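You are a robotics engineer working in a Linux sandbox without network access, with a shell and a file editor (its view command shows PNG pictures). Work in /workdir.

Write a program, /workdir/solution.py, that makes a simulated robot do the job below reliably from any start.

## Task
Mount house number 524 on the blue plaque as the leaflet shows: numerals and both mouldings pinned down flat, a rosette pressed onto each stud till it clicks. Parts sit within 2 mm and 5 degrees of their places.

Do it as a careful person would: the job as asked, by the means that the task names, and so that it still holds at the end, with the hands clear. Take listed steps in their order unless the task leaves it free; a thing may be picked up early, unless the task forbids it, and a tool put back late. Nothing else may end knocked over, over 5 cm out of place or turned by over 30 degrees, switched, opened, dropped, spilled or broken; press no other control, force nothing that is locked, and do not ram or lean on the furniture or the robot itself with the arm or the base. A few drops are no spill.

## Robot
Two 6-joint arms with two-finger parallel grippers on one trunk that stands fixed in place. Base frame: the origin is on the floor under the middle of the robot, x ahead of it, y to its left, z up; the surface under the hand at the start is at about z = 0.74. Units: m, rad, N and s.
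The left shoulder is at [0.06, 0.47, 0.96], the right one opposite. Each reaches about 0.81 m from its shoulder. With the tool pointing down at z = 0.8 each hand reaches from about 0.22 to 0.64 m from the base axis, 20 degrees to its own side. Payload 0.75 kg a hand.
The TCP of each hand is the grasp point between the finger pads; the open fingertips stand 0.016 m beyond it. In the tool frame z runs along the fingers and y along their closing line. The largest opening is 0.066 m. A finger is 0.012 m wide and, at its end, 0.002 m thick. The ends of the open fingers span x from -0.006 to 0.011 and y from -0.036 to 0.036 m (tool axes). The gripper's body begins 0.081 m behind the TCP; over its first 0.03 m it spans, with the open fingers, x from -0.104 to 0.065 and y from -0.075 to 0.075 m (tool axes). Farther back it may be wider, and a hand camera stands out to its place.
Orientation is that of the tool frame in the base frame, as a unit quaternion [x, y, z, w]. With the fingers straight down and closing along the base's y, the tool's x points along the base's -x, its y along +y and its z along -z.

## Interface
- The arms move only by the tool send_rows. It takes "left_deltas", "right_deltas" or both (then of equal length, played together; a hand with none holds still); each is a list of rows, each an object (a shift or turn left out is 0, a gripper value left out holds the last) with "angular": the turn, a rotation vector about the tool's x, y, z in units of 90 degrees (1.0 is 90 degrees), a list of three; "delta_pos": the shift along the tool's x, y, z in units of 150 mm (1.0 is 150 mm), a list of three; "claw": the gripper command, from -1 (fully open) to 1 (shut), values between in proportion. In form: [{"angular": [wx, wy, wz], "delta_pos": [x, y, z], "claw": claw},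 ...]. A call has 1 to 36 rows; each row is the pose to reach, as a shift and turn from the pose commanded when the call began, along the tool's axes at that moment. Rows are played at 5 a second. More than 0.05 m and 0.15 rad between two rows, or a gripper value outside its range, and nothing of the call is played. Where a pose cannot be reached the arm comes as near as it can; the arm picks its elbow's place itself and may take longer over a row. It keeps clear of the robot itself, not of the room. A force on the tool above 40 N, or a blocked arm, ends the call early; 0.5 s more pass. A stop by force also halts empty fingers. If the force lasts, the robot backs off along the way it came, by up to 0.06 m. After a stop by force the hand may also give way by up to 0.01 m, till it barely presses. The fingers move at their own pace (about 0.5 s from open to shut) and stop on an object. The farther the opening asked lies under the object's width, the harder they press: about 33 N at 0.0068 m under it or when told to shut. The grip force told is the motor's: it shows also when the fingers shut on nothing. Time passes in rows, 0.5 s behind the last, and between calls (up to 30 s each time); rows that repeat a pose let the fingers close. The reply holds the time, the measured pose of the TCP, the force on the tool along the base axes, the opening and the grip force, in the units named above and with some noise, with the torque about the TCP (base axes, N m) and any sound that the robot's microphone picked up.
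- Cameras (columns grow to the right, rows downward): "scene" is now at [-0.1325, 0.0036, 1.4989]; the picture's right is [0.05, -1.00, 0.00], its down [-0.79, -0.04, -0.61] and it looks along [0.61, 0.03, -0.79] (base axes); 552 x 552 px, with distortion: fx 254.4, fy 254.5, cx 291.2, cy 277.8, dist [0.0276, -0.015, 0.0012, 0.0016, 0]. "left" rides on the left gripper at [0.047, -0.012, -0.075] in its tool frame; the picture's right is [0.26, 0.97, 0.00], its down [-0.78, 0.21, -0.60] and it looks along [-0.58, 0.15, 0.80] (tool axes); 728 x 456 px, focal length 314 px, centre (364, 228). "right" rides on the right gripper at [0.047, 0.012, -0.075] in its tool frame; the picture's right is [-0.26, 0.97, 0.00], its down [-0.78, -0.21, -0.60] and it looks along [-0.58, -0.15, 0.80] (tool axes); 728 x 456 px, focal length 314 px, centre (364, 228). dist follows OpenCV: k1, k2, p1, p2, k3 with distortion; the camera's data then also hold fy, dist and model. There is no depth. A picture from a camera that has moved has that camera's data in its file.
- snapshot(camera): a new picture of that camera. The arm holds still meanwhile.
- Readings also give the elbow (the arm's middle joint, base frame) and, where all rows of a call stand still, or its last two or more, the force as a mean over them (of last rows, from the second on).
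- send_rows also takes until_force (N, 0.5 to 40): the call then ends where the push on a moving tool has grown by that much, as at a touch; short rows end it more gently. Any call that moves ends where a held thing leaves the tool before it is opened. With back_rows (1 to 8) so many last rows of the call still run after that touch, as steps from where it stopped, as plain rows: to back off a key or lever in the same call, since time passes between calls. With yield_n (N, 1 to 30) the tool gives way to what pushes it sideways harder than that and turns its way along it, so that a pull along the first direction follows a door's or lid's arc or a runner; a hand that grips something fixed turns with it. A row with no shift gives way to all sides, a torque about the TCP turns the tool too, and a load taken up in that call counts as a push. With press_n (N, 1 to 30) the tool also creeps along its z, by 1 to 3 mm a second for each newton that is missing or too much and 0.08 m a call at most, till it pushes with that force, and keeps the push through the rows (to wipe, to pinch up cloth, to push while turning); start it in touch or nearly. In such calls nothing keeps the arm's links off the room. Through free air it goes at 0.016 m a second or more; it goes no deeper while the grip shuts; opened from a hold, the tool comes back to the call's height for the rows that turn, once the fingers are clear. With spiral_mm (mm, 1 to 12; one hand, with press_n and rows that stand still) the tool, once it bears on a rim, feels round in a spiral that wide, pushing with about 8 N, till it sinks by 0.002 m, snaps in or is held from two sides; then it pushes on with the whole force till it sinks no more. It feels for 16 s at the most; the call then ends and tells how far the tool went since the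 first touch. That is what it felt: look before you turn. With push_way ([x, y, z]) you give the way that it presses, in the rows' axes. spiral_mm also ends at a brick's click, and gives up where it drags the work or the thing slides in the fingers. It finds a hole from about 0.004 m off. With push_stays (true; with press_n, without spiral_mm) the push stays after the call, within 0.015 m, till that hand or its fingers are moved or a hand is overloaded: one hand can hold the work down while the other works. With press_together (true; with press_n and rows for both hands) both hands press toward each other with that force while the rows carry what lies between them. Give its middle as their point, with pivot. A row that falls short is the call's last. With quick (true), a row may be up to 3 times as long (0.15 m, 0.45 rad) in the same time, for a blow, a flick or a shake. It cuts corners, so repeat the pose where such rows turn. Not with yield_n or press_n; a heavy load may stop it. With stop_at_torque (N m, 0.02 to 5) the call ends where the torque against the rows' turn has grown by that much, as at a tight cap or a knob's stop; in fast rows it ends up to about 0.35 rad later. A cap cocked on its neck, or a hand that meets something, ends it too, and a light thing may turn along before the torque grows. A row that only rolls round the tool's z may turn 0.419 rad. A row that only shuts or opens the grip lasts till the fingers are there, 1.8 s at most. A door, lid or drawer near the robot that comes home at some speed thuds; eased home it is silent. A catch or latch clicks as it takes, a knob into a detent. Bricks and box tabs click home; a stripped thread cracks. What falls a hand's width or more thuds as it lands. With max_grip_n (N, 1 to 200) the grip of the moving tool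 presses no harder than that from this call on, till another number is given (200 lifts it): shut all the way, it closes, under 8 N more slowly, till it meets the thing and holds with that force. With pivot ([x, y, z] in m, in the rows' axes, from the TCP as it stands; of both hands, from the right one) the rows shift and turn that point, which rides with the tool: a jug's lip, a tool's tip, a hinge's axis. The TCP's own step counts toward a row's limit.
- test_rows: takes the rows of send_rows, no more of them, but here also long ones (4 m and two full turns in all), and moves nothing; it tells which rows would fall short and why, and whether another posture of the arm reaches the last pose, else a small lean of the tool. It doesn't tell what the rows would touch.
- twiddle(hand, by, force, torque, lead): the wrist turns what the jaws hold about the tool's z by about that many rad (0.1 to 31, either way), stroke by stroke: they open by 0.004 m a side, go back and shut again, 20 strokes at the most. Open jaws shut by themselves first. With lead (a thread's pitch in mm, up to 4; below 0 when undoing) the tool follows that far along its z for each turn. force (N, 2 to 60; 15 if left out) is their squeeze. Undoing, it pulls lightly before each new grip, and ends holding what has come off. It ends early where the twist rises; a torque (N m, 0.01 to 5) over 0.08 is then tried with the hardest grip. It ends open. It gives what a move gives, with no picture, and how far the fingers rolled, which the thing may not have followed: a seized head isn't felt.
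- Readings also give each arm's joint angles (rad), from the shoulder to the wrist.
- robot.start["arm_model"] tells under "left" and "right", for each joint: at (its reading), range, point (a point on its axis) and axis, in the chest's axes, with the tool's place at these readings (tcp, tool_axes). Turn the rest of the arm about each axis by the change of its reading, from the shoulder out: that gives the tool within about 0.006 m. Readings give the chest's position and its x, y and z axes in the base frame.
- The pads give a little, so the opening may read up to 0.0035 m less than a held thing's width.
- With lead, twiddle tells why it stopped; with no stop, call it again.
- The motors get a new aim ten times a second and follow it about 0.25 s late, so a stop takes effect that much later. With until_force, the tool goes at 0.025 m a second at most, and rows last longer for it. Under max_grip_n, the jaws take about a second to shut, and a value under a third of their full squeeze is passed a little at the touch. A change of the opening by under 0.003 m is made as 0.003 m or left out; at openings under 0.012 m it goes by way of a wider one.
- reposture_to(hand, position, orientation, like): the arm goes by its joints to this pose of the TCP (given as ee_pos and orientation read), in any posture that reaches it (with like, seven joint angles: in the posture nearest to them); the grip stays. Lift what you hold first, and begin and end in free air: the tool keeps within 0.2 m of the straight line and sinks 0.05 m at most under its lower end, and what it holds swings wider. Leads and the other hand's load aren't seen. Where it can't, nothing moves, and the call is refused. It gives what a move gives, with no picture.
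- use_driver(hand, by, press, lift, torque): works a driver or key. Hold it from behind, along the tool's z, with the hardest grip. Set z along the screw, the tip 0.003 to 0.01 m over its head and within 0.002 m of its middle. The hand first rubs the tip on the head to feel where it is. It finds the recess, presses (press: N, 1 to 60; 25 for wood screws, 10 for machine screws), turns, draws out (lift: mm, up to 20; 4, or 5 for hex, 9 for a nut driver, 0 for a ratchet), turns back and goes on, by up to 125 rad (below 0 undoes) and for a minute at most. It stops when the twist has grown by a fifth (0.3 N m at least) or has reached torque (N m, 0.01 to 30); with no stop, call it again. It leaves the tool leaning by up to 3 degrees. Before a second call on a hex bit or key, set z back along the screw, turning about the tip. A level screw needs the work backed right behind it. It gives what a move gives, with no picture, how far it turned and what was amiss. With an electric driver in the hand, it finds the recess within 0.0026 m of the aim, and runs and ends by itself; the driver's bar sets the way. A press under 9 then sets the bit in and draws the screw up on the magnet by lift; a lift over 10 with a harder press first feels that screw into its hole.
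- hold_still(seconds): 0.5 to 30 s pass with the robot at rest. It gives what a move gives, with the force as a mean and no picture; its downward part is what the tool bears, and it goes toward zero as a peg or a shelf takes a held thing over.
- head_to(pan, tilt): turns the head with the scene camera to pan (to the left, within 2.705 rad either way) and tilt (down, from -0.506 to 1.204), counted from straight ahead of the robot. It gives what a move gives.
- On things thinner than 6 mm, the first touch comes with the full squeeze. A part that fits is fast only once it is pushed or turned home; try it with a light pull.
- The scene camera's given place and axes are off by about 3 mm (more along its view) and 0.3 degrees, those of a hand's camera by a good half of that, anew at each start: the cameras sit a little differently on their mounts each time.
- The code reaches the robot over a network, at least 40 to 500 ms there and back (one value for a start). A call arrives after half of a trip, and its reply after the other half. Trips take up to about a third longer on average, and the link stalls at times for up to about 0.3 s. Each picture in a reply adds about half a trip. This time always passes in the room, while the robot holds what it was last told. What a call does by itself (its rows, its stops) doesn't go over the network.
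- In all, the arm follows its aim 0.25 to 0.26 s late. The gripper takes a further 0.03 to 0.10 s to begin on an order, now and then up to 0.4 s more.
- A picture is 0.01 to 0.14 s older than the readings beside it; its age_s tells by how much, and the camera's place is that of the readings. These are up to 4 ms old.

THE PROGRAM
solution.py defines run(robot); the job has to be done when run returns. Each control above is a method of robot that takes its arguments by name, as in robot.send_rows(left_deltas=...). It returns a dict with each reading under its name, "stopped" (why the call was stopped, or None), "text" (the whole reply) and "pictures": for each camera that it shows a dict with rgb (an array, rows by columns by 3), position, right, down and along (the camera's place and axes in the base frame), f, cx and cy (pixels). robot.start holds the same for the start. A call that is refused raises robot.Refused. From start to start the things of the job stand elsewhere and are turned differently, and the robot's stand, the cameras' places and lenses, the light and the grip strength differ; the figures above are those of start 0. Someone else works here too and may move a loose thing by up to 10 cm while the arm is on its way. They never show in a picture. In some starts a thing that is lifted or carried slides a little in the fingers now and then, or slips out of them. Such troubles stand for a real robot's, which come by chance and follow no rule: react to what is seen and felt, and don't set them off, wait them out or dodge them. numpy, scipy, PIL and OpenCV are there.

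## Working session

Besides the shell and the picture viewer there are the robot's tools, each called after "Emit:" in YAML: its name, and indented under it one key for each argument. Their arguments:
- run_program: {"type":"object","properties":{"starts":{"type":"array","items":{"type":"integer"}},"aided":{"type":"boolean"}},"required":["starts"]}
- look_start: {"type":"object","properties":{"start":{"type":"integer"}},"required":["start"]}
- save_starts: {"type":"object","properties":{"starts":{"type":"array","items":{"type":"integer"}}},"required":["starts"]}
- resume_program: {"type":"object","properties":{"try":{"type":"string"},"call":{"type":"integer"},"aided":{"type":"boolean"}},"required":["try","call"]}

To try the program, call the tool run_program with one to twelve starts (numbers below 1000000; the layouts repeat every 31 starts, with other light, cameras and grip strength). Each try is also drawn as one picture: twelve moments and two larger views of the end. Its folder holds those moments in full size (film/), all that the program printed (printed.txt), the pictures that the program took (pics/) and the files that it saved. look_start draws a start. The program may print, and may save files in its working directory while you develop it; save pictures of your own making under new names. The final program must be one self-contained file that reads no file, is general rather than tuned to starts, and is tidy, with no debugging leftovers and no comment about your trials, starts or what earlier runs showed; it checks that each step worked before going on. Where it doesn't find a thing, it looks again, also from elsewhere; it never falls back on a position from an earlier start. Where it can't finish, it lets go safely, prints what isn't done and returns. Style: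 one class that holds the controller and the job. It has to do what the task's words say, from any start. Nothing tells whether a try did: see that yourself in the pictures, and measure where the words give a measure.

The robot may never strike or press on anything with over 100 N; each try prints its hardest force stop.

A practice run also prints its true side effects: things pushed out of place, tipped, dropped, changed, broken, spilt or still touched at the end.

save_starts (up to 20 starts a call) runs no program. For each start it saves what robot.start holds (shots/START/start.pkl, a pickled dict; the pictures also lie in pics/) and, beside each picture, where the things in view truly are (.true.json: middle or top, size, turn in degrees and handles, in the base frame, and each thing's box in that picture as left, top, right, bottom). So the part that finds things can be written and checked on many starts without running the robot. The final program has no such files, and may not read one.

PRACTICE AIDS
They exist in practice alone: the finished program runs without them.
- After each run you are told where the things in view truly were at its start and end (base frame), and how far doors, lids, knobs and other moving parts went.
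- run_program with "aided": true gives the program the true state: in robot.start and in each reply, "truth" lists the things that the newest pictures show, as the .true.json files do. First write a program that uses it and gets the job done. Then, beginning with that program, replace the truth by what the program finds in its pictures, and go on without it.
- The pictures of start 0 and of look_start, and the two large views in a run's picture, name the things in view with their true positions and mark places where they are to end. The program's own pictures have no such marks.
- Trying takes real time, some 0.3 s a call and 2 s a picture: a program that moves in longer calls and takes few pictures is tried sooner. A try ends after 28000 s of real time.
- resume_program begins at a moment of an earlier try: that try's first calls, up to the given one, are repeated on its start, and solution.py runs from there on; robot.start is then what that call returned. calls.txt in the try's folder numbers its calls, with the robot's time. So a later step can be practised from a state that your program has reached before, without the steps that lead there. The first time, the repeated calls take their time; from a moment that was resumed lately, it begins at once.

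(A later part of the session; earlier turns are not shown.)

```bash
cd /workdir && ls && cat core.py
```

```text
base_explore.py
build.sh
common.py
core.py
dev.py
expA.py
expB.py
expC.py
expD.py
expE.py
pics
runs
shapes0.py
shots
solution.py
start0
tmp
"""Mounts house number 524 on the blue plaque: numerals, mouldings, rosettes."""
from types import SimpleNamespace

import cv2
import numpy as np
from scipy import fft, ndimage
from scipy.spatial.transform import Rotation

MM = 1e-3
DEG = np.pi / 180
HANDS = ("left", "right")
JOINTS = [0, 1, 3, 4, 5, 6]
TABLE = 0.74
FULL_OPEN = 0.066
SLIGHT = np.array([0.4, 0.6, 0.8, 2.0, 1.5, 2.0]) * 1e-3
TIP = np.array([2.3, 0, 16.5]) * MM


def pose(position=(0, 0, 0), turn=(0, 0, 0)):
    """Rigid pose from a position and a rotation vector or matrix."""
    out = np.eye(4)
    turn = np.array(turn, float)
    out[:3, :3] = turn if turn.ndim == 2 else cv2.Rodrigues(turn)[0]
    out[:3, 3] = position
    return out


def inverse(frame):
    return pose(-frame[:3, :3].T @ frame[:3, 3], frame[:3, :3].T)


def twist(frame):
    """Position and rotation vector of a pose, as six numbers."""
    return np.r_[frame[:3, 3], Rotation.from_matrix(frame[:3, :3]).as_rotvec()]


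def nudged(frame, step):
    return frame @ pose(step[:3], step[3:])


def raised(frame, height):
    return pose((0, 0, height)) @ frame


def flat(x, y, z, yaw):
    return pose((x, y, z), (0, 0, yaw))


def heading(frame):
    return np.arctan2(frame[1, 0], frame[0, 0])


def carry(frame, points):
    return points @ frame[:3, :3].T + frame[:3, 3]


def unit(vectors):
    return vectors / np.maximum(np.linalg.norm(vectors, axis=-1, keepdims=True), 1e-12)


def at_height(points, z):
    return np.c_[points, np.full(len(points), z)]


def wrap(angle):
    return (angle + np.pi) % (2 * np.pi) - np.pi


def whiteness(rgb):
    return np.log(rgb.min(-1) + 12)


def goldness(rgb):
    return np.log((rgb[..., 0] + 12) / (rgb[..., 2] + 12))


def blueness(rgb):
    return -goldness(rgb)


def darkness(rgb):
    return -np.log(rgb.max(-1) + 12)


def shape(cue, outline=None, thick=0.0, solid=None, lines=None, spacing=1.5 * MM, blur=1.0, border=5 * MM):
    """A thing as the cameras see it: an outline with a thickness, a convex solid or some straight edges."""
    return SimpleNamespace(cue=cue, outline=outline, thick=thick, solid=solid, lines=lines,
                           spacing=spacing, blur=blur, border=border)


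BOARD_THICK = 18.4 * MM
BOARD = np.array([(s * (189.6 - 25.9 * (i % 2)), s * 21.8 * (i - 3)) for s in (1, -1) for i in range(7)]) * MM
RINGS = at_height(np.array([(-100, 51), (100, 51), (-100, -51), (100, -51), (-66, 29.85), (-66, -26),
                            (4, 29.7), (4, -26), (70.6, 29.85), (76.1, -26)]), 0.4) * MM
HANGER = np.array([(-12, 65), (12, 65), (12, 80), (7, 88), (-7, 88), (-12, 80)]) * MM

BLADE = np.array([(7.5, 0.5, 17.5), (8, 2.5, 17.5), (-2.2, 0.5, 17.6), (-2.2, 2, 17.6), (-30, 8, -60), (-30, 27, -60),
                  (13.8, 17.2, -14), (16, 27, -40), (19, 6, -38), (18, 8, -60)]) * MM
BLADE_EDGES = np.array([[(12.72, 14.36, -8), (8.25, 2.83, 16)], [(6, 0.49, 17.47), (-1.49, 0.49, 17.61)],
                        [(-4.07, 0.98, 12), (-17.32, 4.6, -25)]]) * MM
KNUCKLE = np.array([(x, y, z) for x, z in ((14, -37), (21, -39), (25.5, -44), (25, -51), (19, -58), (15, -66), (0, -66))
                    for y in (6, 27)]) * MM

FINGERS_DOWN = pose(turn=np.diag([-1.0, 1, -1]))
PLAQUE = shape(blueness, BOARD, BOARD_THICK, spacing=4 * MM, blur=2.0, border=20 * MM)
FACE = TABLE + 18 * MM


class Mounter:
    # ---------------------------------------------------------------- kinematics
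    def __init__(self, robot):
        self.robot = robot
        self.now = robot.start
        self.arms = {hand: self.describe_arm(hand) for hand in HANDS}
        self.trace = []
        self.state = np.zeros(23)
        self.spread = np.diag(np.r_[[0.05] * 6, [0.03] * 4, [0.05] * 6, [0.03] * 4, 1, 1, 1] ** 2)

    def describe_arm(self, hand):
        model, chest = self.now["arm_model"][hand], np.array(self.now["chest position"])
        arm = SimpleNamespace(
            hand=hand, at=np.array(model["at"])[JOINTS], limits=np.array(model["range"])[JOINTS],
            points=np.array(model["point"])[JOINTS] + chest, axes=unit(np.array(model["axis"])[JOINTS]),
            home=pose(model["tcp"] + chest, Rotation.from_matrix(np.array(model["tool_axes"]).T).as_matrix()),
            slot=slice(0, 10) if hand == "left" else slice(10, 20))
        arm.shoulder = arm.points[1]
        arm.told_mount = inverse(self.read_tool(arm)) @ self.told_camera(self.now["pictures"][hand])
        arm.mount = arm.told_mount
        arm.command = arm.at.copy()
        arm.play = np.array([[1.5, 13, 6, 2, 3, 2]] * 2) * 1e-3
        arm.claw = -1.0
        return arm

    @staticmethod
    def forward(arm, q):
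        """Tool pose and Jacobian for joint angles."""
        frame, axes, points = np.eye(4), np.empty((6, 3)), np.empty((6, 3))
        for i in range(6):
            axes[i], points[i] = frame[:3, :3] @ arm.axes[i], carry(frame, arm.points[i])
            joint = pose(turn=arm.axes[i] * (q[i] - arm.at[i]))
            joint[:3, 3] = arm.points[i] - joint[:3, :3] @ arm.points[i]
            frame = frame @ joint
        frame = frame @ arm.home
        return frame, np.vstack([np.cross(axes, frame[:3, 3] - points).T, axes.T])

    @staticmethod
    def pose_error(goal, frame):
        return np.r_[goal[:3, 3] - frame[:3, 3], twist(goal @ inverse(frame))[3:]]

    def solve(self, arm, goal, q):
        """Joint angles near q that put the tool at the goal, or None."""
        q = np.array(q, float)
        for _ in range(40):
            frame, jacobian = self.forward(arm, q)
            error = self.pose_error(goal, frame)
            if np.abs(error).max() < 1e-6:
                return q
            step = np.linalg.solve(jacobian.T @ jacobian + 1e-6 * np.eye(6), jacobian.T @ error)
            q += step * min(1, 0.4 / np.abs(step).max())
        return None

    def bend(self, arm, q, state=None):
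        """How far the true joint angles lie from the ones that are read: offsets and sag under gravity."""
        terms = (self.state if state is None else state)[arm.slot]
        frame, jacobian = self.forward(arm, q)
        lever = jacobian[2] - 0.12 * np.cross(jacobian[3:].T, frame[:3, 2])[:, 2]
        return terms[:6] + np.r_[0, terms[6:], 0] * lever

    def true_tool(self, arm, q=None, state=None):
        q = self.joints(arm) if q is None else q
        return self.forward(arm, q + self.bend(arm, q, state))[0]

    def read_tool(self, arm):
        return pose(self.now[arm.hand + "_ee_pos"], Rotation.from_quat(self.now[arm.hand + "_orientation"]).as_matrix())

    def joints(self, arm):
        """The joint readings, sharpened by the finer reading of the tool's place."""
        q = np.array(self.now[arm.hand + "_joint angles"])[JOINTS]
        frame, jacobian = self.forward(arm, q)
        weighted = jacobian.T / np.r_[[1e-4] * 3, [8e-4] * 3] ** 2
        return q + np.linalg.solve(weighted @ jacobian + np.eye(6) / 6e-4 ** 2, weighted @ self.pose_error(self.read_tool(arm), frame))

    def posture(self, arm, goal, near=None):
        """Joint readings at which the tool is truly at the goal, or None if that is out of easy reach."""
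        wrist = carry(goal, np.array([0, 0, -0.2])) - arm.shoulder
        if not 0.2 < np.linalg.norm(wrist) < 0.597:
            return None
        side = np.sign(arm.axes[0, 2])
        azimuth = np.arctan2(wrist[1], wrist[0])
        seed = np.array([side * azimuth, 0.5, 1.3, 0, 1.34, side * wrap(azimuth - heading(goal @ FINGERS_DOWN))])
        q = self.solve(arm, goal, seed if near is None else near)
        if q is None:
            return None
        q -= self.bend(arm, q - self.bend(arm, q))
        if near is None:
            q[5] = wrap(q[5])
        inside = np.all(q > arm.limits[:, 0] + 0.05) and np.all(q < arm.limits[:, 1] - 0.05)
        return q if inside and q[2] > 0.3 else None

    # ---------------------------------------------------------------- pictures
    @staticmethod
    def told_camera(picture):
        axes = np.array([picture["right"], picture["down"], picture["along"]]).T
        return pose(picture["position"], Rotation.from_matrix(axes).as_matrix())

    def make_view(self, camera, picture):
        """An undistorted picture with its camera's pose and a mask of what the fingers leave free."""
        rgb, f, centre = picture["rgb"], picture["f"], np.array([picture["cx"], picture["cy"]])
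        if picture.get("dist") is not None:
            lens = np.array([[f, 0, centre[0]], [0, picture.get("fy", f), centre[1]], [0, 0, 1]])
            ideal = np.array([[f, 0, centre[0]], [0, f, centre[1]], [0, 0, 1]])
            rgb = cv2.undistort(rgb, lens, np.array(picture["dist"], float), None, ideal)
        view = SimpleNamespace(rgb=rgb.astype(np.float32), f=f, centre=centre, camera=self.told_camera(picture),
                               free=np.zeros(rgb.shape[:2], np.uint8), arm=self.arms.get(camera))
        view.free[3:-3, 3:-3] = 1
        if view.arm:
            arm = view.arm
            view.q = self.solve(arm, view.camera @ inverse(arm.told_mount), self.joints(arm))
            view.camera = self.true_tool(arm, view.q) @ arm.mount
            view.gap = self.gap(arm)
            for side in (1, -1):
                for piece in (BLADE, KNUCKLE):
                    corners = self.project(view, inverse(arm.mount), (piece + [0, view.gap / 2, 0]) * [1, side, 1])
                    hull = cv2.convexHull(corners.round().astype(np.int32))
                    cv2.fillConvexPoly(view.free, hull, 0)
                    cv2.polylines(view.free, [hull], True, 0, 7)
        return view

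    def gap(self, arm):
        return self.now[arm.hand + "_finger_gap"]

    def look(self, camera):
        return self.make_view(camera, self.robot.snapshot(camera=camera)["pictures"][camera])

    @staticmethod
    def project(view, seen, points):
        local = carry(seen, points)
        return local[..., :2] / np.maximum(local[..., 2:], 1e-3) * view.f + view.centre

    @staticmethod
    def sample(image, pixels):
        pixels = np.clip(pixels, -9, 9999).astype(np.float32)
        return cv2.remap(image, pixels[..., 0], pixels[..., 1], cv2.INTER_LINEAR)

    def top_view(self, view, seen, half, step):
        """The picture resampled on the plane z = 0 of a frame, its mask, and the place of each sample."""
        xs, ys = (np.arange(-n, n + 1) * step for n in np.round(np.array(half) / step))
        places = np.stack(np.broadcast_arrays(xs[None], ys[:, None], 0.0), -1)
        pixels = self.project(view, seen, places)
        return self.sample(view.rgb, pixels), self.sample(view.free, pixels) > 0, places

    # ---------------------------------------------------------------- fitting shapes to pictures
    def silhouette(self, view, seen, shape):
        """Points on the edges by which a shape shows against its background, with their outward normals in the picture."""
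        if shape.solid is not None:
            pixels = self.project(view, seen, shape.solid)
            order = cv2.convexHull(pixels.astype(np.float32), returnPoints=False)[:, 0]
            start, end = shape.solid[order], shape.solid[np.roll(order, -1)]
            outward = 1
        elif shape.lines is not None:
            start, end, outward = shape.lines[:, 0], shape.lines[:, 1], -1
        else:
            start = at_height(shape.outline, 0)
            end = np.roll(start, -1, 0)
            outward = -1
        counts = np.ceil(np.linalg.norm(end - start, axis=1) / shape.spacing).astype(int)
        edge = np.repeat(np.arange(len(start)), counts)
        share = np.concatenate([(np.arange(n) + 0.5) / n for n in counts])
        points, along = start[edge] + (end - start)[edge] * share[:, None], unit(end - start)[edge]
        if shape.solid is None and shape.lines is None:
            eye = inverse(seen)[:3, 3]
            facing = ((eye - points)[:, :2] * along[:, [1, 0]] * [1, -1]).sum(1) > 0
            foot = points - [0, 0, shape.thick]
            clear = np.ones(len(points), bool)
            polygon = (shape.outline / MM).astype(np.float32)
            for rise in (0.3, 0.65, 1.0):
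                ray = (foot + (eye - foot) * rise * shape.thick / (eye[2] + shape.thick)) / MM
                clear &= [cv2.pointPolygonTest(polygon, (x, y), False) < 0 for x, y, _ in ray]
            points = np.where(facing[:, None], foot, points)
            keep = clear | ~facing
            points, along = points[keep], along[keep]
        pixels = self.project(view, seen, points)
        tangent = unit(self.project(view, seen, points + 1e-4 * along) - pixels)
        return points, pixels, outward * tangent[:, [1, 0]] * [1, -1]

    def find_edges(self, view, pixels, normals, reach, cue):
        """For each edge point: how far along its normal the picture's edge lies, and how plain it is."""
        steps = np.arange(-reach - 3, reach + 3.1, 0.5)
        line = pixels[:, None] + steps[:, None] * normals[:, None]
        across = (normals[:, [1, 0]] * [1, -1])[:, None]
        profile = sum(self.sample(view.rgb, line + k * across) for k in (-1, 0, 1)) / 3
        slope = np.linalg.norm(ndimage.gaussian_filter1d(profile, 1.6, axis=1, order=1), axis=2)
        level = cue(ndimage.gaussian_filter1d(profile, 1.2, axis=1))
< truncated lines 325-369 >
...)
            result = SimpleNamespace(seen=seen, info=info, support=agree.mean(), count=int(agree.sum()))
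        return result

    def search(self, view, middle, half, shape, step, yaws, count=1):
        """The best matches of a shape's outline lying flat around a place: (score, pose), best first."""
        frame = pose(middle)
        rgb, free, places = self.top_view(view, inverse(view.camera) @ frame, half, step)
        level = shape.cue(rgb) * free
        radius = int(np.linalg.norm(shape.outline, axis=1).max() / step + shape.border / step + 2)
        size = [fft.next_fast_len(n + 2 * radius, True) for n in free.shape]
        spectra = [fft.rfft2(layer.astype(np.float32), size) for layer in (free, level, level ** 2)]
        best, best_yaw = np.full(free.shape, -1.0), np.zeros(free.shape)
        for yaw in yaws:
            corners = carry(flat(0, 0, 0, yaw), at_height(shape.outline, 0))[:, :2]
            body = np.zeros((2 * radius + 1,) * 2, np.uint8)
            cv2.fillPoly(body, [np.round((radius - corners / step) * 16).astype(np.int32)], 1, shift=4)
            window = cv2.distanceTransform(1 - body, cv2.DIST_L2, 3) <= shape.border / step
            kernels = [fft.rfft2(layer.astype(np.float32), size) for layer in (window, body)]
            area, total, squares, inner, product = (
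                fft.irfft2(spectra[i] * kernels[k], size)[radius:radius + free.shape[0], radius:radius + free.shape[1]]
                for i, k in ((0, 0), (1, 0), (2, 0), (0, 1), (1, 1)))
            area = np.maximum(area, 1)
            scatter = np.maximum(squares - total ** 2 / area, 0) + 0.05 ** 2 * area
            score = (product - total * inner / area) / np.sqrt(scatter * np.maximum(inner - inner ** 2 / area, 1))
            score *= np.clip(1.6 * area / window.sum(), 0, 1)
            best_yaw[score > best] = yaw
            best = np.maximum(best, score)
        peaks = np.argwhere(best == ndimage.maximum_filter(best, 2 * int(0.012 / step) + 1))
        peaks = sorted(map(tuple, peaks), key=lambda peak: -best[peak])[:count]
        return [(best[peak], frame @ flat(*places[peak], best_yaw[peak])) for peak in peaks]

    def find_rings(self, view, seen):
        """Places, on the plaque's face, of all that looks like a brass ring."""
        step = 0.4 * MM
        rgb, free, places = self.top_view(view, seen, (0.15, 0.1), step)
        radius = np.hypot(*np.mgrid[-16:17, -16:17]) * step
        ring = cv2.GaussianBlur(((radius < 4.7 * MM) - 1.1 * (radius < 2.5 * MM)).astype(np.float32), (0, 0), 1.3)
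        score = np.pad(cv2.matchTemplate(rgb[..., 0], ring, cv2.TM_CCOEFF_NORMED), 16)
        peaks = (score == ndimage.maximum_filter(score, 15)) & (score > 0.7) & ndimage.minimum_filter(free, 21)
        found = []
        for row, col in np.argwhere(peaks):
            lines = score[row, col - 1:col + 2], score[row - 1:row + 2, col]
            shift = [(a - c) / min(2 * (a + c - 2 * b), -1e-9) for a, b, c in lines]
            found.append(places[row, col] + np.r_[shift, 0] * step)
        return np.array(found).reshape(-1, 3)

    # ---------------------------------------------------------------- calibration
    def calibrate_mount(self, arm, picture):
        """Finds how the camera sits on the hand from the edges of the fingers in its picture."""
        view = self.make_view(arm.hand, picture)
        view.free[3:-3, 3:-3] = 1
        edges = BLADE_EDGES + [0, view.gap / 2, 0]
        fingers = shape(darkness, lines=np.r_[edges, edges[:, ::-1] * [1, -1, 1]], spacing=2 * MM)
        guess = inverse(arm.told_mount)
        to_camera = self.adjoint(arm.told_mount)
        spread = to_camera @ np.diag(np.r_[[1.5 * MM] * 3, [0.12 * DEG] * 3] ** 2) @ to_camera.T
        found = self.fit(view, guess, fingers, spread, (18, 12, 8, 5, 3, 2, 2))
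        if found.support > 0.6:
            arm.mount = inverse(found.seen)
        return found.support

    @staticmethod
    def adjoint(frame):
        """Turns a small motion given in a frame into the same motion given in its parent."""
        out = np.zeros((6, 6))
        out[:3, :3] = out[3:, 3:] = frame[:3, :3]
        out[:3, 3:] = np.cross(frame[:3, 3], frame[:3, :3].T).T
        return out

    def plaque_frame(self, state=None):
        x, y, yaw = (self.state if state is None else state)[20:]
        return flat(x, y, FACE, yaw)

    def reset_plaque(self, frame, shift, turn):
        self.state[20:] = frame[0, 3], frame[1, 3], heading(frame)
        self.spread[20:], self.spread[:, 20:] = 0, 0
        self.spread[20:, 20:] = np.diag(np.array([shift, shift, turn]) ** 2)

    def expected_plaque(self, view, state):
        """The plaque's pose in the camera's frame for a state, and how it changes with the state."""
        def seen(trial):
            return inverse(self.true_tool(view.arm, view.q, trial) @ view.arm.mount) @ self.plaque_frame(trial)

        middle, slopes = seen(state), np.zeros((6, len(state)))
        for i in np.r_[view.arm.slot, 20:23]:
            slopes[:, i] = twist(inverse(middle) @ seen(state + 1e-5 * np.eye(len(state))[i])) / 1e-5
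        return middle, slopes

    def sight_plaque(self, view, least=3):
        """Measures the plaque in a hand's picture and learns the arm's errors from it; None if it isn't seen."""
        guess, slopes = self.expected_plaque(view, self.state)
        to_plaque = self.adjoint(inverse(guess) @ inverse(view.arm.mount))
        wobble = to_plaque @ np.diag(np.r_[[0.4 * MM] * 3, [0.15 * DEG] * 3] ** 2) @ to_plaque.T
        spread = slopes @ self.spread @ slopes.T + wobble
        seen, marks = self.match_rings(view, guess, spread)
        if len(marks[0]) < least:
            return None
        found = self.fit(view, guess, PLAQUE, spread, (4, 3, 2), marks, seen)
        found.rings = len(marks[0])
        if found.rings < 5 and (found.count < 15 or found.support < 0.3):
            return None
        info = np.linalg.solve(np.eye(6) + found.info @ wobble, found.info)
        measured = twist(inverse(guess) @ found.seen)
        measured += np.linalg.pinv(found.info + 1e-3 * np.linalg.inv(spread)) @ np.linalg.solve(spread, measured)
        gain = self.spread @ slopes.T @ np.linalg.solve(np.eye(6) + info @ slopes @ self.spread @ slopes.T, info)
        state = self.state + gain @ measured
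        for _ in range(2):
            middle, slopes = self.expected_plaque(view, state)
            gain = self.spread @ slopes.T @ np.linalg.solve(np.eye(6) + info @ slopes @ self.spread @ slopes.T, info)
            miss = twist(inverse(middle) @ found.seen) + measured - twist(inverse(guess) @ found.seen)
            state = self.state + gain @ (miss + slopes @ (state - self.state))
        self.state = state
        self.spread = self.spread - gain @ slopes @ self.spread
        view.camera = self.true_tool(view.arm, view.q) @ view.arm.mount
        found.frame = view.camera @ found.seen
        return found

    def match_rings(self, view, guess, spread):
        """Pairs the rings in a picture with the plaque's holes: the pose that this gives, and the pairs."""
        pixels = self.project(view, guess, self.find_rings(view, guess))
        stiffness = np.linalg.inv(spread)
        best = (0.0, guess, (RINGS[:0], pixels[:0]))
        for first in np.ndindex(len(RINGS), len(pixels)):
            pairs, seen, score = [first], guess, 0.0
            while True:
                rings, found = (list(side) for side in zip(*pairs))
                slopes = self.pixel_slopes(view, seen, RINGS)
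                used = slopes[rings].reshape(-1, 6) / 0.5
                doubt = np.linalg.inv(used.T @ used + stiffness)
                for _ in range(3):
                    miss = (pixels[found] - self.project(view, seen, RINGS[rings])).ravel() / 0.5
                    seen = nudged(seen, doubt @ (used.T @ miss - stiffness @ twist(inverse(guess) @ seen)))
                moved = twist(inverse(guess) @ seen)
                score = 14 * len(pairs) - moved @ stiffness @ moved - miss @ miss
                if score > best[0]:
                    best = (score, seen, (RINGS[rings], pixels[found]))
                if score < -16:
                    break
                off = pixels[None] - self.project(view, seen, RINGS)[:, None]
                gates = np.linalg.inv(slopes @ doubt @ slopes.transpose(0, 2, 1) + 0.8 ** 2 * np.eye(2))
                cost = np.einsum("rpi,rij,rpj->rp", off, gates, off)
                cost[rings], cost[:, found] = np.inf, np.inf
                if cost.min() > 12:
                    break
                pairs.append(np.unravel_index(cost.argmin(), cost.shape))
        return best[1:]

    def survey_plaque(self, view):
        """The plaque's pose from the scene camera, or None."""
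        score, frame = self.search(view, (0.45, 0, FACE), (0.33, 0.5), PLAQUE, 5 * MM, np.arange(0, 180, 4) * DEG)[0]
        if score < 0.6:
            return None
        found = self.fit(view, inverse(view.camera) @ frame, PLAQUE, [0.01, 0.01, 1e-4, 1e-4, 1e-4, 0.1], (4, 3, 2))
        frame = view.camera @ found.seen
        tab = np.array([(x, y, z) for x in (-7, 0, 7) for y in (72, 77, 82) for z in (-12,)]) * MM
        sides = [frame, frame @ flat(0, 0, 0, np.pi)]
        gold = [np.sort(goldness(self.sample(view.rgb, self.project(view, inverse(view.camera) @ side, tab)[None]))[0])[-4:].mean()
                for side in sides]
        self.gold = gold
        return sides[int(np.argmax(gold))]

    # ---------------------------------------------------------------- motion
    def droop(self, arm, q):
        """The middle of the band in which friction holds each joint, as reading less command."""
        frame, jacobian = self.forward(arm, q)
        return -np.array([0, 0.042, 0.03, 0, 0, 0]) * jacobian[2]

    def send(self, arm, commands, claw=None, **options):
        """Plays joint commands as rows."""
        arm.claw = arm.claw if claw is None else claw
        for first in range(0, len(commands), 36):
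            origin, rows = inverse(self.forward(arm, arm.command)[0]), []
            for q in commands[first:first + 36]:
                step = twist(origin @ self.forward(arm, q)[0])
                rows.append({"delta_pos": (step[:3] / 0.15).tolist(), "angular": (step[3:] / (np.pi / 2)).tolist()})
                if claw is not None:
                    rows[-1]["claw"] = float(claw)
            self.now = self.robot.send_rows(**{arm.hand + "_deltas": rows}, **options)
            arm.command = np.array(q)
            if self.now["stopped"] or "out of reach" in self.now["text"]:
                return False
        return True

    def follow(self, arm, path, claw=None, learn=0.0, ease=1):
        """Leads the joints along a path, each command ahead by the joint's play; learns that play from where they stop."""
        last, commands = self.joints(arm), []
        way, lead = np.zeros(6), arm.command - last + self.droop(arm, last)
        for i, q in enumerate(path):
            going = np.abs(q - last) > SLIGHT
            way, last = np.where(going, np.sign(q - last), way), np.where(going, q, last)
            if i == 0:
                way = np.sign(path[-1] - last) * (np.abs(path[-1] - last) > SLIGHT) if ease > 1 else way
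                for share in np.arange(1, ease) / ease:
                    start = self.joints(arm)
                    commands.append(start - self.droop(arm, start) + lead + share * (way * np.where(way > 0, *arm.play) - lead))
            commands.append(q - self.droop(arm, q) + way * np.where(way > 0, *arm.play))
        done = self.send(arm, commands + commands[-1:], claw)
        if done and learn:
            short = way * (path[-1] - self.joints(arm))
            arm.play += learn * np.clip(short, -0.006, 0.006) * [way > 0, way < 0]
        return done

    def line(self, arm, start, end, step):
        """Joint angles that take the tool from one posture to another in a straight line."""
        (a, _), (b, _) = self.forward(arm, start), self.forward(arm, end)
        turn = max(np.linalg.norm(self.forward(arm, q)[1][3:] @ (end - start)) for q in (start, (start + end) / 2, end))
        count = int(max(1, np.ceil(np.linalg.norm(b[:3, 3] - a[:3, 3]) / step), np.ceil(turn / 0.09)))
        path = []
        for share in np.arange(1, count + 1) / count:
            q = start + share * (end - start)
            frame = self.forward(arm, q)[0]
            frame[:3, 3] = a[:3, 3] + share * (b[:3, 3] - a[:3, 3])
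            straight = self.solve(arm, frame, q)
            path.append(straight if straight is not None and straight[2] > 0.28 else q)
        return path

    def move(self, arm, *goals, step=0.025, claw=None, **manner):
        """Takes the tool through true poses."""
        path, q = [], self.joints(arm)
        for goal in goals:
            end = self.posture(arm, goal)
            if end is None:
                raise ValueError("out of reach")
            path += self.line(arm, q, end, step)
            q = end
        return self.follow(arm, path, claw, **manner)

    def trim(self, arm, goal, point=TIP, scales=(0.3 * MM, 0.3 * MM, 1.0 * MM, 0.6 * DEG, 0.6 * DEG, 0.3 * DEG), tries=5):
        """Brings a point of the tool finely to where a pose would have it, sparing the sticky joints where it can."""
        for attempt in range(tries + 1):
            q = self.joints(arm)
            frame = self.true_tool(arm, q) @ pose(point)
            jacobian = self.forward(arm, q + self.bend(arm, q))[1]
            jacobian[:3] += np.cross(jacobian[3:].T, frame[:3, :3] @ point).T
            error = self.pose_error(goal @ pose(point), frame)
            self.trace.append(error)
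            error, jacobian = error / scales, jacobian / np.array(scales)[:, None]
            if np.abs(error).max() < 1 or attempt == tries:
                break
            choices = []
            for free in np.ndindex(2, 2, 2, 2, 2, 2):
                step = np.linalg.lstsq(jacobian * free, error, rcond=None)[0]
                choices.append((np.sum((jacobian @ step - error) ** 2) + np.dot(free, [0.4, 1.5, 1.5, 0.2, 0.2, 0.2]), step))
            step = min(choices, key=lambda choice: choice[0])[1]
            self.follow(arm, [q + step], learn=0.8)
        return np.abs(error).max() < 1.5

    def resync(self, arm):
        """Gives the arm an absolute command, from which the rows can count again."""
        q = self.joints(arm)
        arm.command = q - self.droop(arm, q)
        frame = self.forward(arm, arm.command)[0]
        self.now = self.robot.reposture_to(hand=arm.hand, position=frame[:3, 3].tolist(), like=list(self.now[arm.hand + "_joint angles"]),
                                           orientation=Rotation.from_matrix(frame[:3, :3]).as_quat().tolist())

    def grip(self, arm, opening, rows=3, **options):
        return self.send(arm, [arm.command] * rows, np.clip(1 - 2 * opening / FULL_OPEN, -1, 1), **options)
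```

```bash
cd /workdir && cat dev.py common.py build.sh && cat shapes0.py | cut -c1-300 && cat tmp/rp.py
```

```text
# ---- development harness (not part of the final program)
import pickle, traceback
np.set_printoptions(suppress=True, linewidth=200)
class Proxy:
    def __init__(s, robot):
        s.r = robot; s.start = robot.start; s.Refused = robot.Refused; s.log = [('start', {}, s.strip(robot.start), None)]; s.m = None; s.truth = robot.start.get('truth')
    def strip(s, r):
        r = dict(r)
        if r.get('pictures'): r['pictures'] = {c: {k: v for k, v in p.items() if k != 'rgb'} for c, p in r['pictures'].items()}
        return r
    def __getattr__(s, name):
        def call(**kw):
            r = getattr(s.r, name)(**kw)
            if r.get('truth'): s.truth = r['truth']
            s.log.append((name, kw, s.strip(r), s.m and {h: a.command.copy() for h, a in s.m.arms.items()}))
            return r
        return call
    def save(s): pickle.dump(s.log, open('log.pkl', 'wb'))
def mm(T): return np.r_[twist(T)[:3] / MM, twist(T)[3:] / DEG].round(2)
def extra(r): return [l for l in r['text'].split('\n') if l and not l.startswith(('t:', 'left_', 'right_', 'chest', 'head pan', 'left joints allow', 'right joints allow'))]
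def say(m, arm, tag=''):
    r = m.now; h = arm.hand
    print(len(m.robot.log) - 1, tag, h[0], r['t'], (m.true_tool(arm)[:3, 3] / MM).round(1), 'dq', ((m.joints(arm) - arm.command) / MM).round(1), 'F', r[h + '_contact_force'], 'gap', r[h + '_finger_gap'], r[h + '_grasp_force'], r['stopped'] or '', extra(r) or '')
def true_things(m, name): return [t for t in m.robot.truth or [] if t['name'] == name]
def run(robot):
    p = Proxy(robot); m = Ex(p); p.m = m
    try: m.go()
    except Exception: traceback.print_exc(file=__import__('sys').stdout)
    p.save(); pickle.dump(getattr(m, 'kept', None), open('kept.pkl', 'wb'))
NUM = {k: shape(whiteness, v, 0.0) for k, v in G.items()}
def down(x, y, z, yaw=0.0, tilt=0.0): return flat(x, y, z, yaw) @ pose(turn=(0, -tilt, 0)) @ FINGERS_DOWN
class Base(Mounter):
    def keep(m, tag, v, **kw):
        m.kept.append(dict(tag=tag, call=len(m.robot.log) - 1, hand=v.arm.hand, q=v.q, camera=v.camera, mount=v.arm.mount, gap=v.gap, **kw))
    def begin(m):
        m.kept = []
        L, R = m.arms['left'], m.arms['right']
        for a in (L, R): m.calibrate_mount(a, m.now['pictures'][a.hand])
        f = m.survey_plaque(m.make_view('scene', m.now['pictures']['scene'])); m.reset_plaque(f, .006, .03); print(mm(f))
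        for a in (L, R): m.resync(a)
        return L, R
    def see(m, a, tag='plaque'):
        v = m.look(a.hand); e = m.expected_plaque(v, m.state)[0]; r = m.sight_plaque(v)
        print('  sight', a.hand, r and (r.rings, round(r.support, 2), r.count, mm(inverse(e) @ r.seen), mm(m.plaque_frame())[[0, 1, 5]]))
        m.keep(tag, v, seen=r and r.seen); return v
    def tell(m, *names):
        m.robot.snapshot(camera='scene')
        for n in names: print('  truth', [(t['name'], t['centre'], t.get('yaw'), t.get('tilt')) for t in true_things(m, n)])
    def drag0(m, a, stud, to, psi):
        local = down(*stud, .0015, psi) @ pose(-TIP); g = m.plaque_frame() @ local
        m.move(a, raised(g, .05)); m.see(a); m.grip(a, .03); g = m.plaque_frame() @ local
        m.move(a, raised(g, .012), step=.01); m.trim(a, raised(g, .012), tries=1); m.move(a, g, step=.004); m.grip(a, 0, 4); say(m, a, 'stud')
        P = m.plaque_frame(); r = np.array([*stud, 0]); here = carry(P, r); d = (np.array([*to, FACE]) - here) / 20
        for i in range(20):
            rr = P[:3, :3] @ r; yaw = heading(P) + np.cross(rr, d)[2] / (rr @ rr + .17 ** 2); here = here + d
            P = flat(*here, yaw) @ pose(-r)
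        g = pose(d * 20) @ g; m.move(a, g, step=.012); m.grip(a, .066); m.move(a, raised(g, .07)); m.reset_plaque(P, .01, .1); print('expect', mm(P))
    def numeral(m, a, name, gy, psi, look):
        m.move(a, look); v = m.look(a.hand); sh = NUM[name]
        sc, T = m.search(v, (.55, .35, .765), (.2, .25), sh, 2 * MM, np.arange(0, 360, 6) * DEG)[0]
        local = down(0, gy, -.007, psi) @ pose(-TIP)
        m.move(a, raised(T @ local, .03)); v = m.look(a.hand)
        r = m.fit(v, inverse(v.camera) @ T, sh, [.005, .005, .005, .02, .02, .08], (14, 10, 8, 5, 3, 2, 2)); T = v.camera @ r.seen
        g = T @ local; m.move(a, raised(g, .01), step=.008); m.trim(a, raised(g, .01), tries=1); m.move(a, g, step=.004); m.grip(a, 0, 4); say(m, a, 'grip')
        held = inverse(m.true_tool(a)) @ T
        m.move(a, raised(g, .015), step=.005); m.move(a, raised(g, .04)); v = m.look(a.hand)
        r = m.fit(v, inverse(a.mount) @ held, sh, [.002] * 3 + [.03] * 3, (12, 8, 5, 3, 2, 2)); held = a.mount @ r.seen; print('held', r.support, mm(local @ held))
        return held
#!/bin/bash
# build.sh files... : core + dev + experiment
cd /workdir; cat core.py shapes0.py dev.py "$@" > solution.py; python3 -c "import ast;ast.parse(open('solution.py').read())"
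import numpy as np
G={
'five':np.array([[-21.2, -3.4], [-8.5, -5.6], [-6.4, -2.7], [-3.7, -1.0], [0.8, -0.6], [4.2, -2.0], [6.5, -4.9], [7.7, -9.1], [7.4, -13.7], [5.9, -17.3], [3.2, -19.7], [-0.3, -20.6], [-4.1, -20.0], [-6.9, -18.2], [-8.8, -15.1], [-9.5, -11.2], [-23.7, -11.2], [-22.8, -18.7], [-19.8, -25.3], [-14.4, -
'two':np.array([[23.6, -34.2], [23.6, -17.6], [-1.2, -17.6], [4.0, -13.4], [9.8, -8.7], [15.9, -3.1], [19.6, 1.7], [22.2, 7.1], [23.1, 13.7], [22.3, 20.3], [19.3, 26.5], [14.2, 31.0], [7.9, 33.5], [1.2, 34.2], [-6.2, 33.6], [-12.8, 31.3], [-18.0, 27.4], [-21.7, 21.6], [-23.3, 15.3], [-23.4, 9.1], [-
'four':np.array([[-11.7, 23.7], [-15.1, 13.5], [-19.0, 3.5], [-23.6, -5.9], [-23.5, -20.4], [1.8, -20.4], [1.8, -34.1], [16.3, -34.1], [16.3, -20.5], [23.6, -20.4], [23.5, -6.1], [16.3, -6.0], [16.3, 27.6], [9.8, 27.6], [8.1, 22.0], [5.2, 14.8], [1.8, 7.7], [1.7, -5.9], [-12.9, -6.0], [-6.3, 4.0], [
}
"""offline access to a run: log, pictures, views"""
import sys, glob, pickle, json, time, os
sys.path.insert(0,'/workdir')
from core import *
np.set_printoptions(suppress=True,linewidth=200)
def mm(T): return np.r_[twist(T)[:3] / MM, twist(T)[3:] / DEG].round(2)
class Run:
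    def __init__(s,n):
        s.dir=glob.glob(f'/workdir/runs/{n:03d}_*')[0]; s.log=pickle.load(open(s.dir+'/log.pkl','rb'))
        try: s.kept=pickle.load(open(s.dir+'/kept.pkl','rb'))
        except Exception: s.kept=None
        s.files={}
        fs=sorted(glob.glob(s.dir+'/pics/*.png')); per={c:[f for f in fs if f.endswith(c+'.png')] for c in('left','right','scene')}
        for i,e in enumerate(s.log):
            for c in (e[2].get('pictures') or {}):
                s.files[i,c]=per[c].pop(0)
    def reply(s,i):
        r=dict(s.log[i][2])
        if r.get('pictures'): r['pictures']={c:dict(p,rgb=cv2.imread(s.files[i,c])[:,:,::-1].copy()) for c,p in r['pictures'].items()}
        return r
    def mounter(s,cls=Mounter):
        m=cls(SimpleNamespace(start=s.reply(0)))
        for h in HANDS: m.calibrate_mount(m.arms[h],m.now['pictures'][h])
        return m
    def view(s,m,i):
        j=i
        while 'left_ee_pos' not in s.log[j][2]: j-=1
        m.now=s.log[j][2]; (c,p),=s.reply(i)['pictures'].items()
        return m.make_view(c,p)
    def snaps(s): return [i for i,e in enumerate(s.log) if e[0]=='snapshot']
def canvas(view,k=1): return cv2.resize(view.rgb.astype('u1'),None,fx=k,fy=k,interpolation=cv2.INTER_CUBIC)
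def draw(m,view,seen,sh,im=None,col=(255,0,0),k=1):
    if im is None: im=canvas(view,k)
    P,u,n=m.silhouette(view,seen,sh)
    for a,b in zip(u,n):
        if np.abs(a).max()<2000:
            a=(a+.5)*k-.5; cv2.line(im,tuple((a*16).astype(int)),tuple(((a+b*3)*16).astype(int)),col,1,shift=4)
    return im
def dots(im,u,col=(0,255,0),k=1,r=2):
    for a in u:
        if np.abs(a).max()<2000: cv2.circle(im,tuple((((a+.5)*k-.5)*16).astype(int)),r*16,col,1,shift=4)
    return im
def save(ims,cols=2,f='/workdir/tmp/m.png',rot=False):
    ims=[np.ascontiguousarray(np.clip(i,0,255).astype('u1')[::-1,::-1] if rot else np.clip(i,0,255).astype('u1')) for i in ims]
    H=max(i.shape[0] for i in ims); W=max(i.shape[1] for i in ims)
    ims=[cv2.copyMakeBorder(i,0,H-i.shape[0],0,W-i.shape[1],0) for i in ims]
    while len(ims)%cols: ims.append(np.zeros_like(ims[0]))
    cv2.imwrite(f,np.vstack([np.hstack(ims[i:i+cols]) for i in range(0,len(ims),cols)])[:,:,::-1])
```

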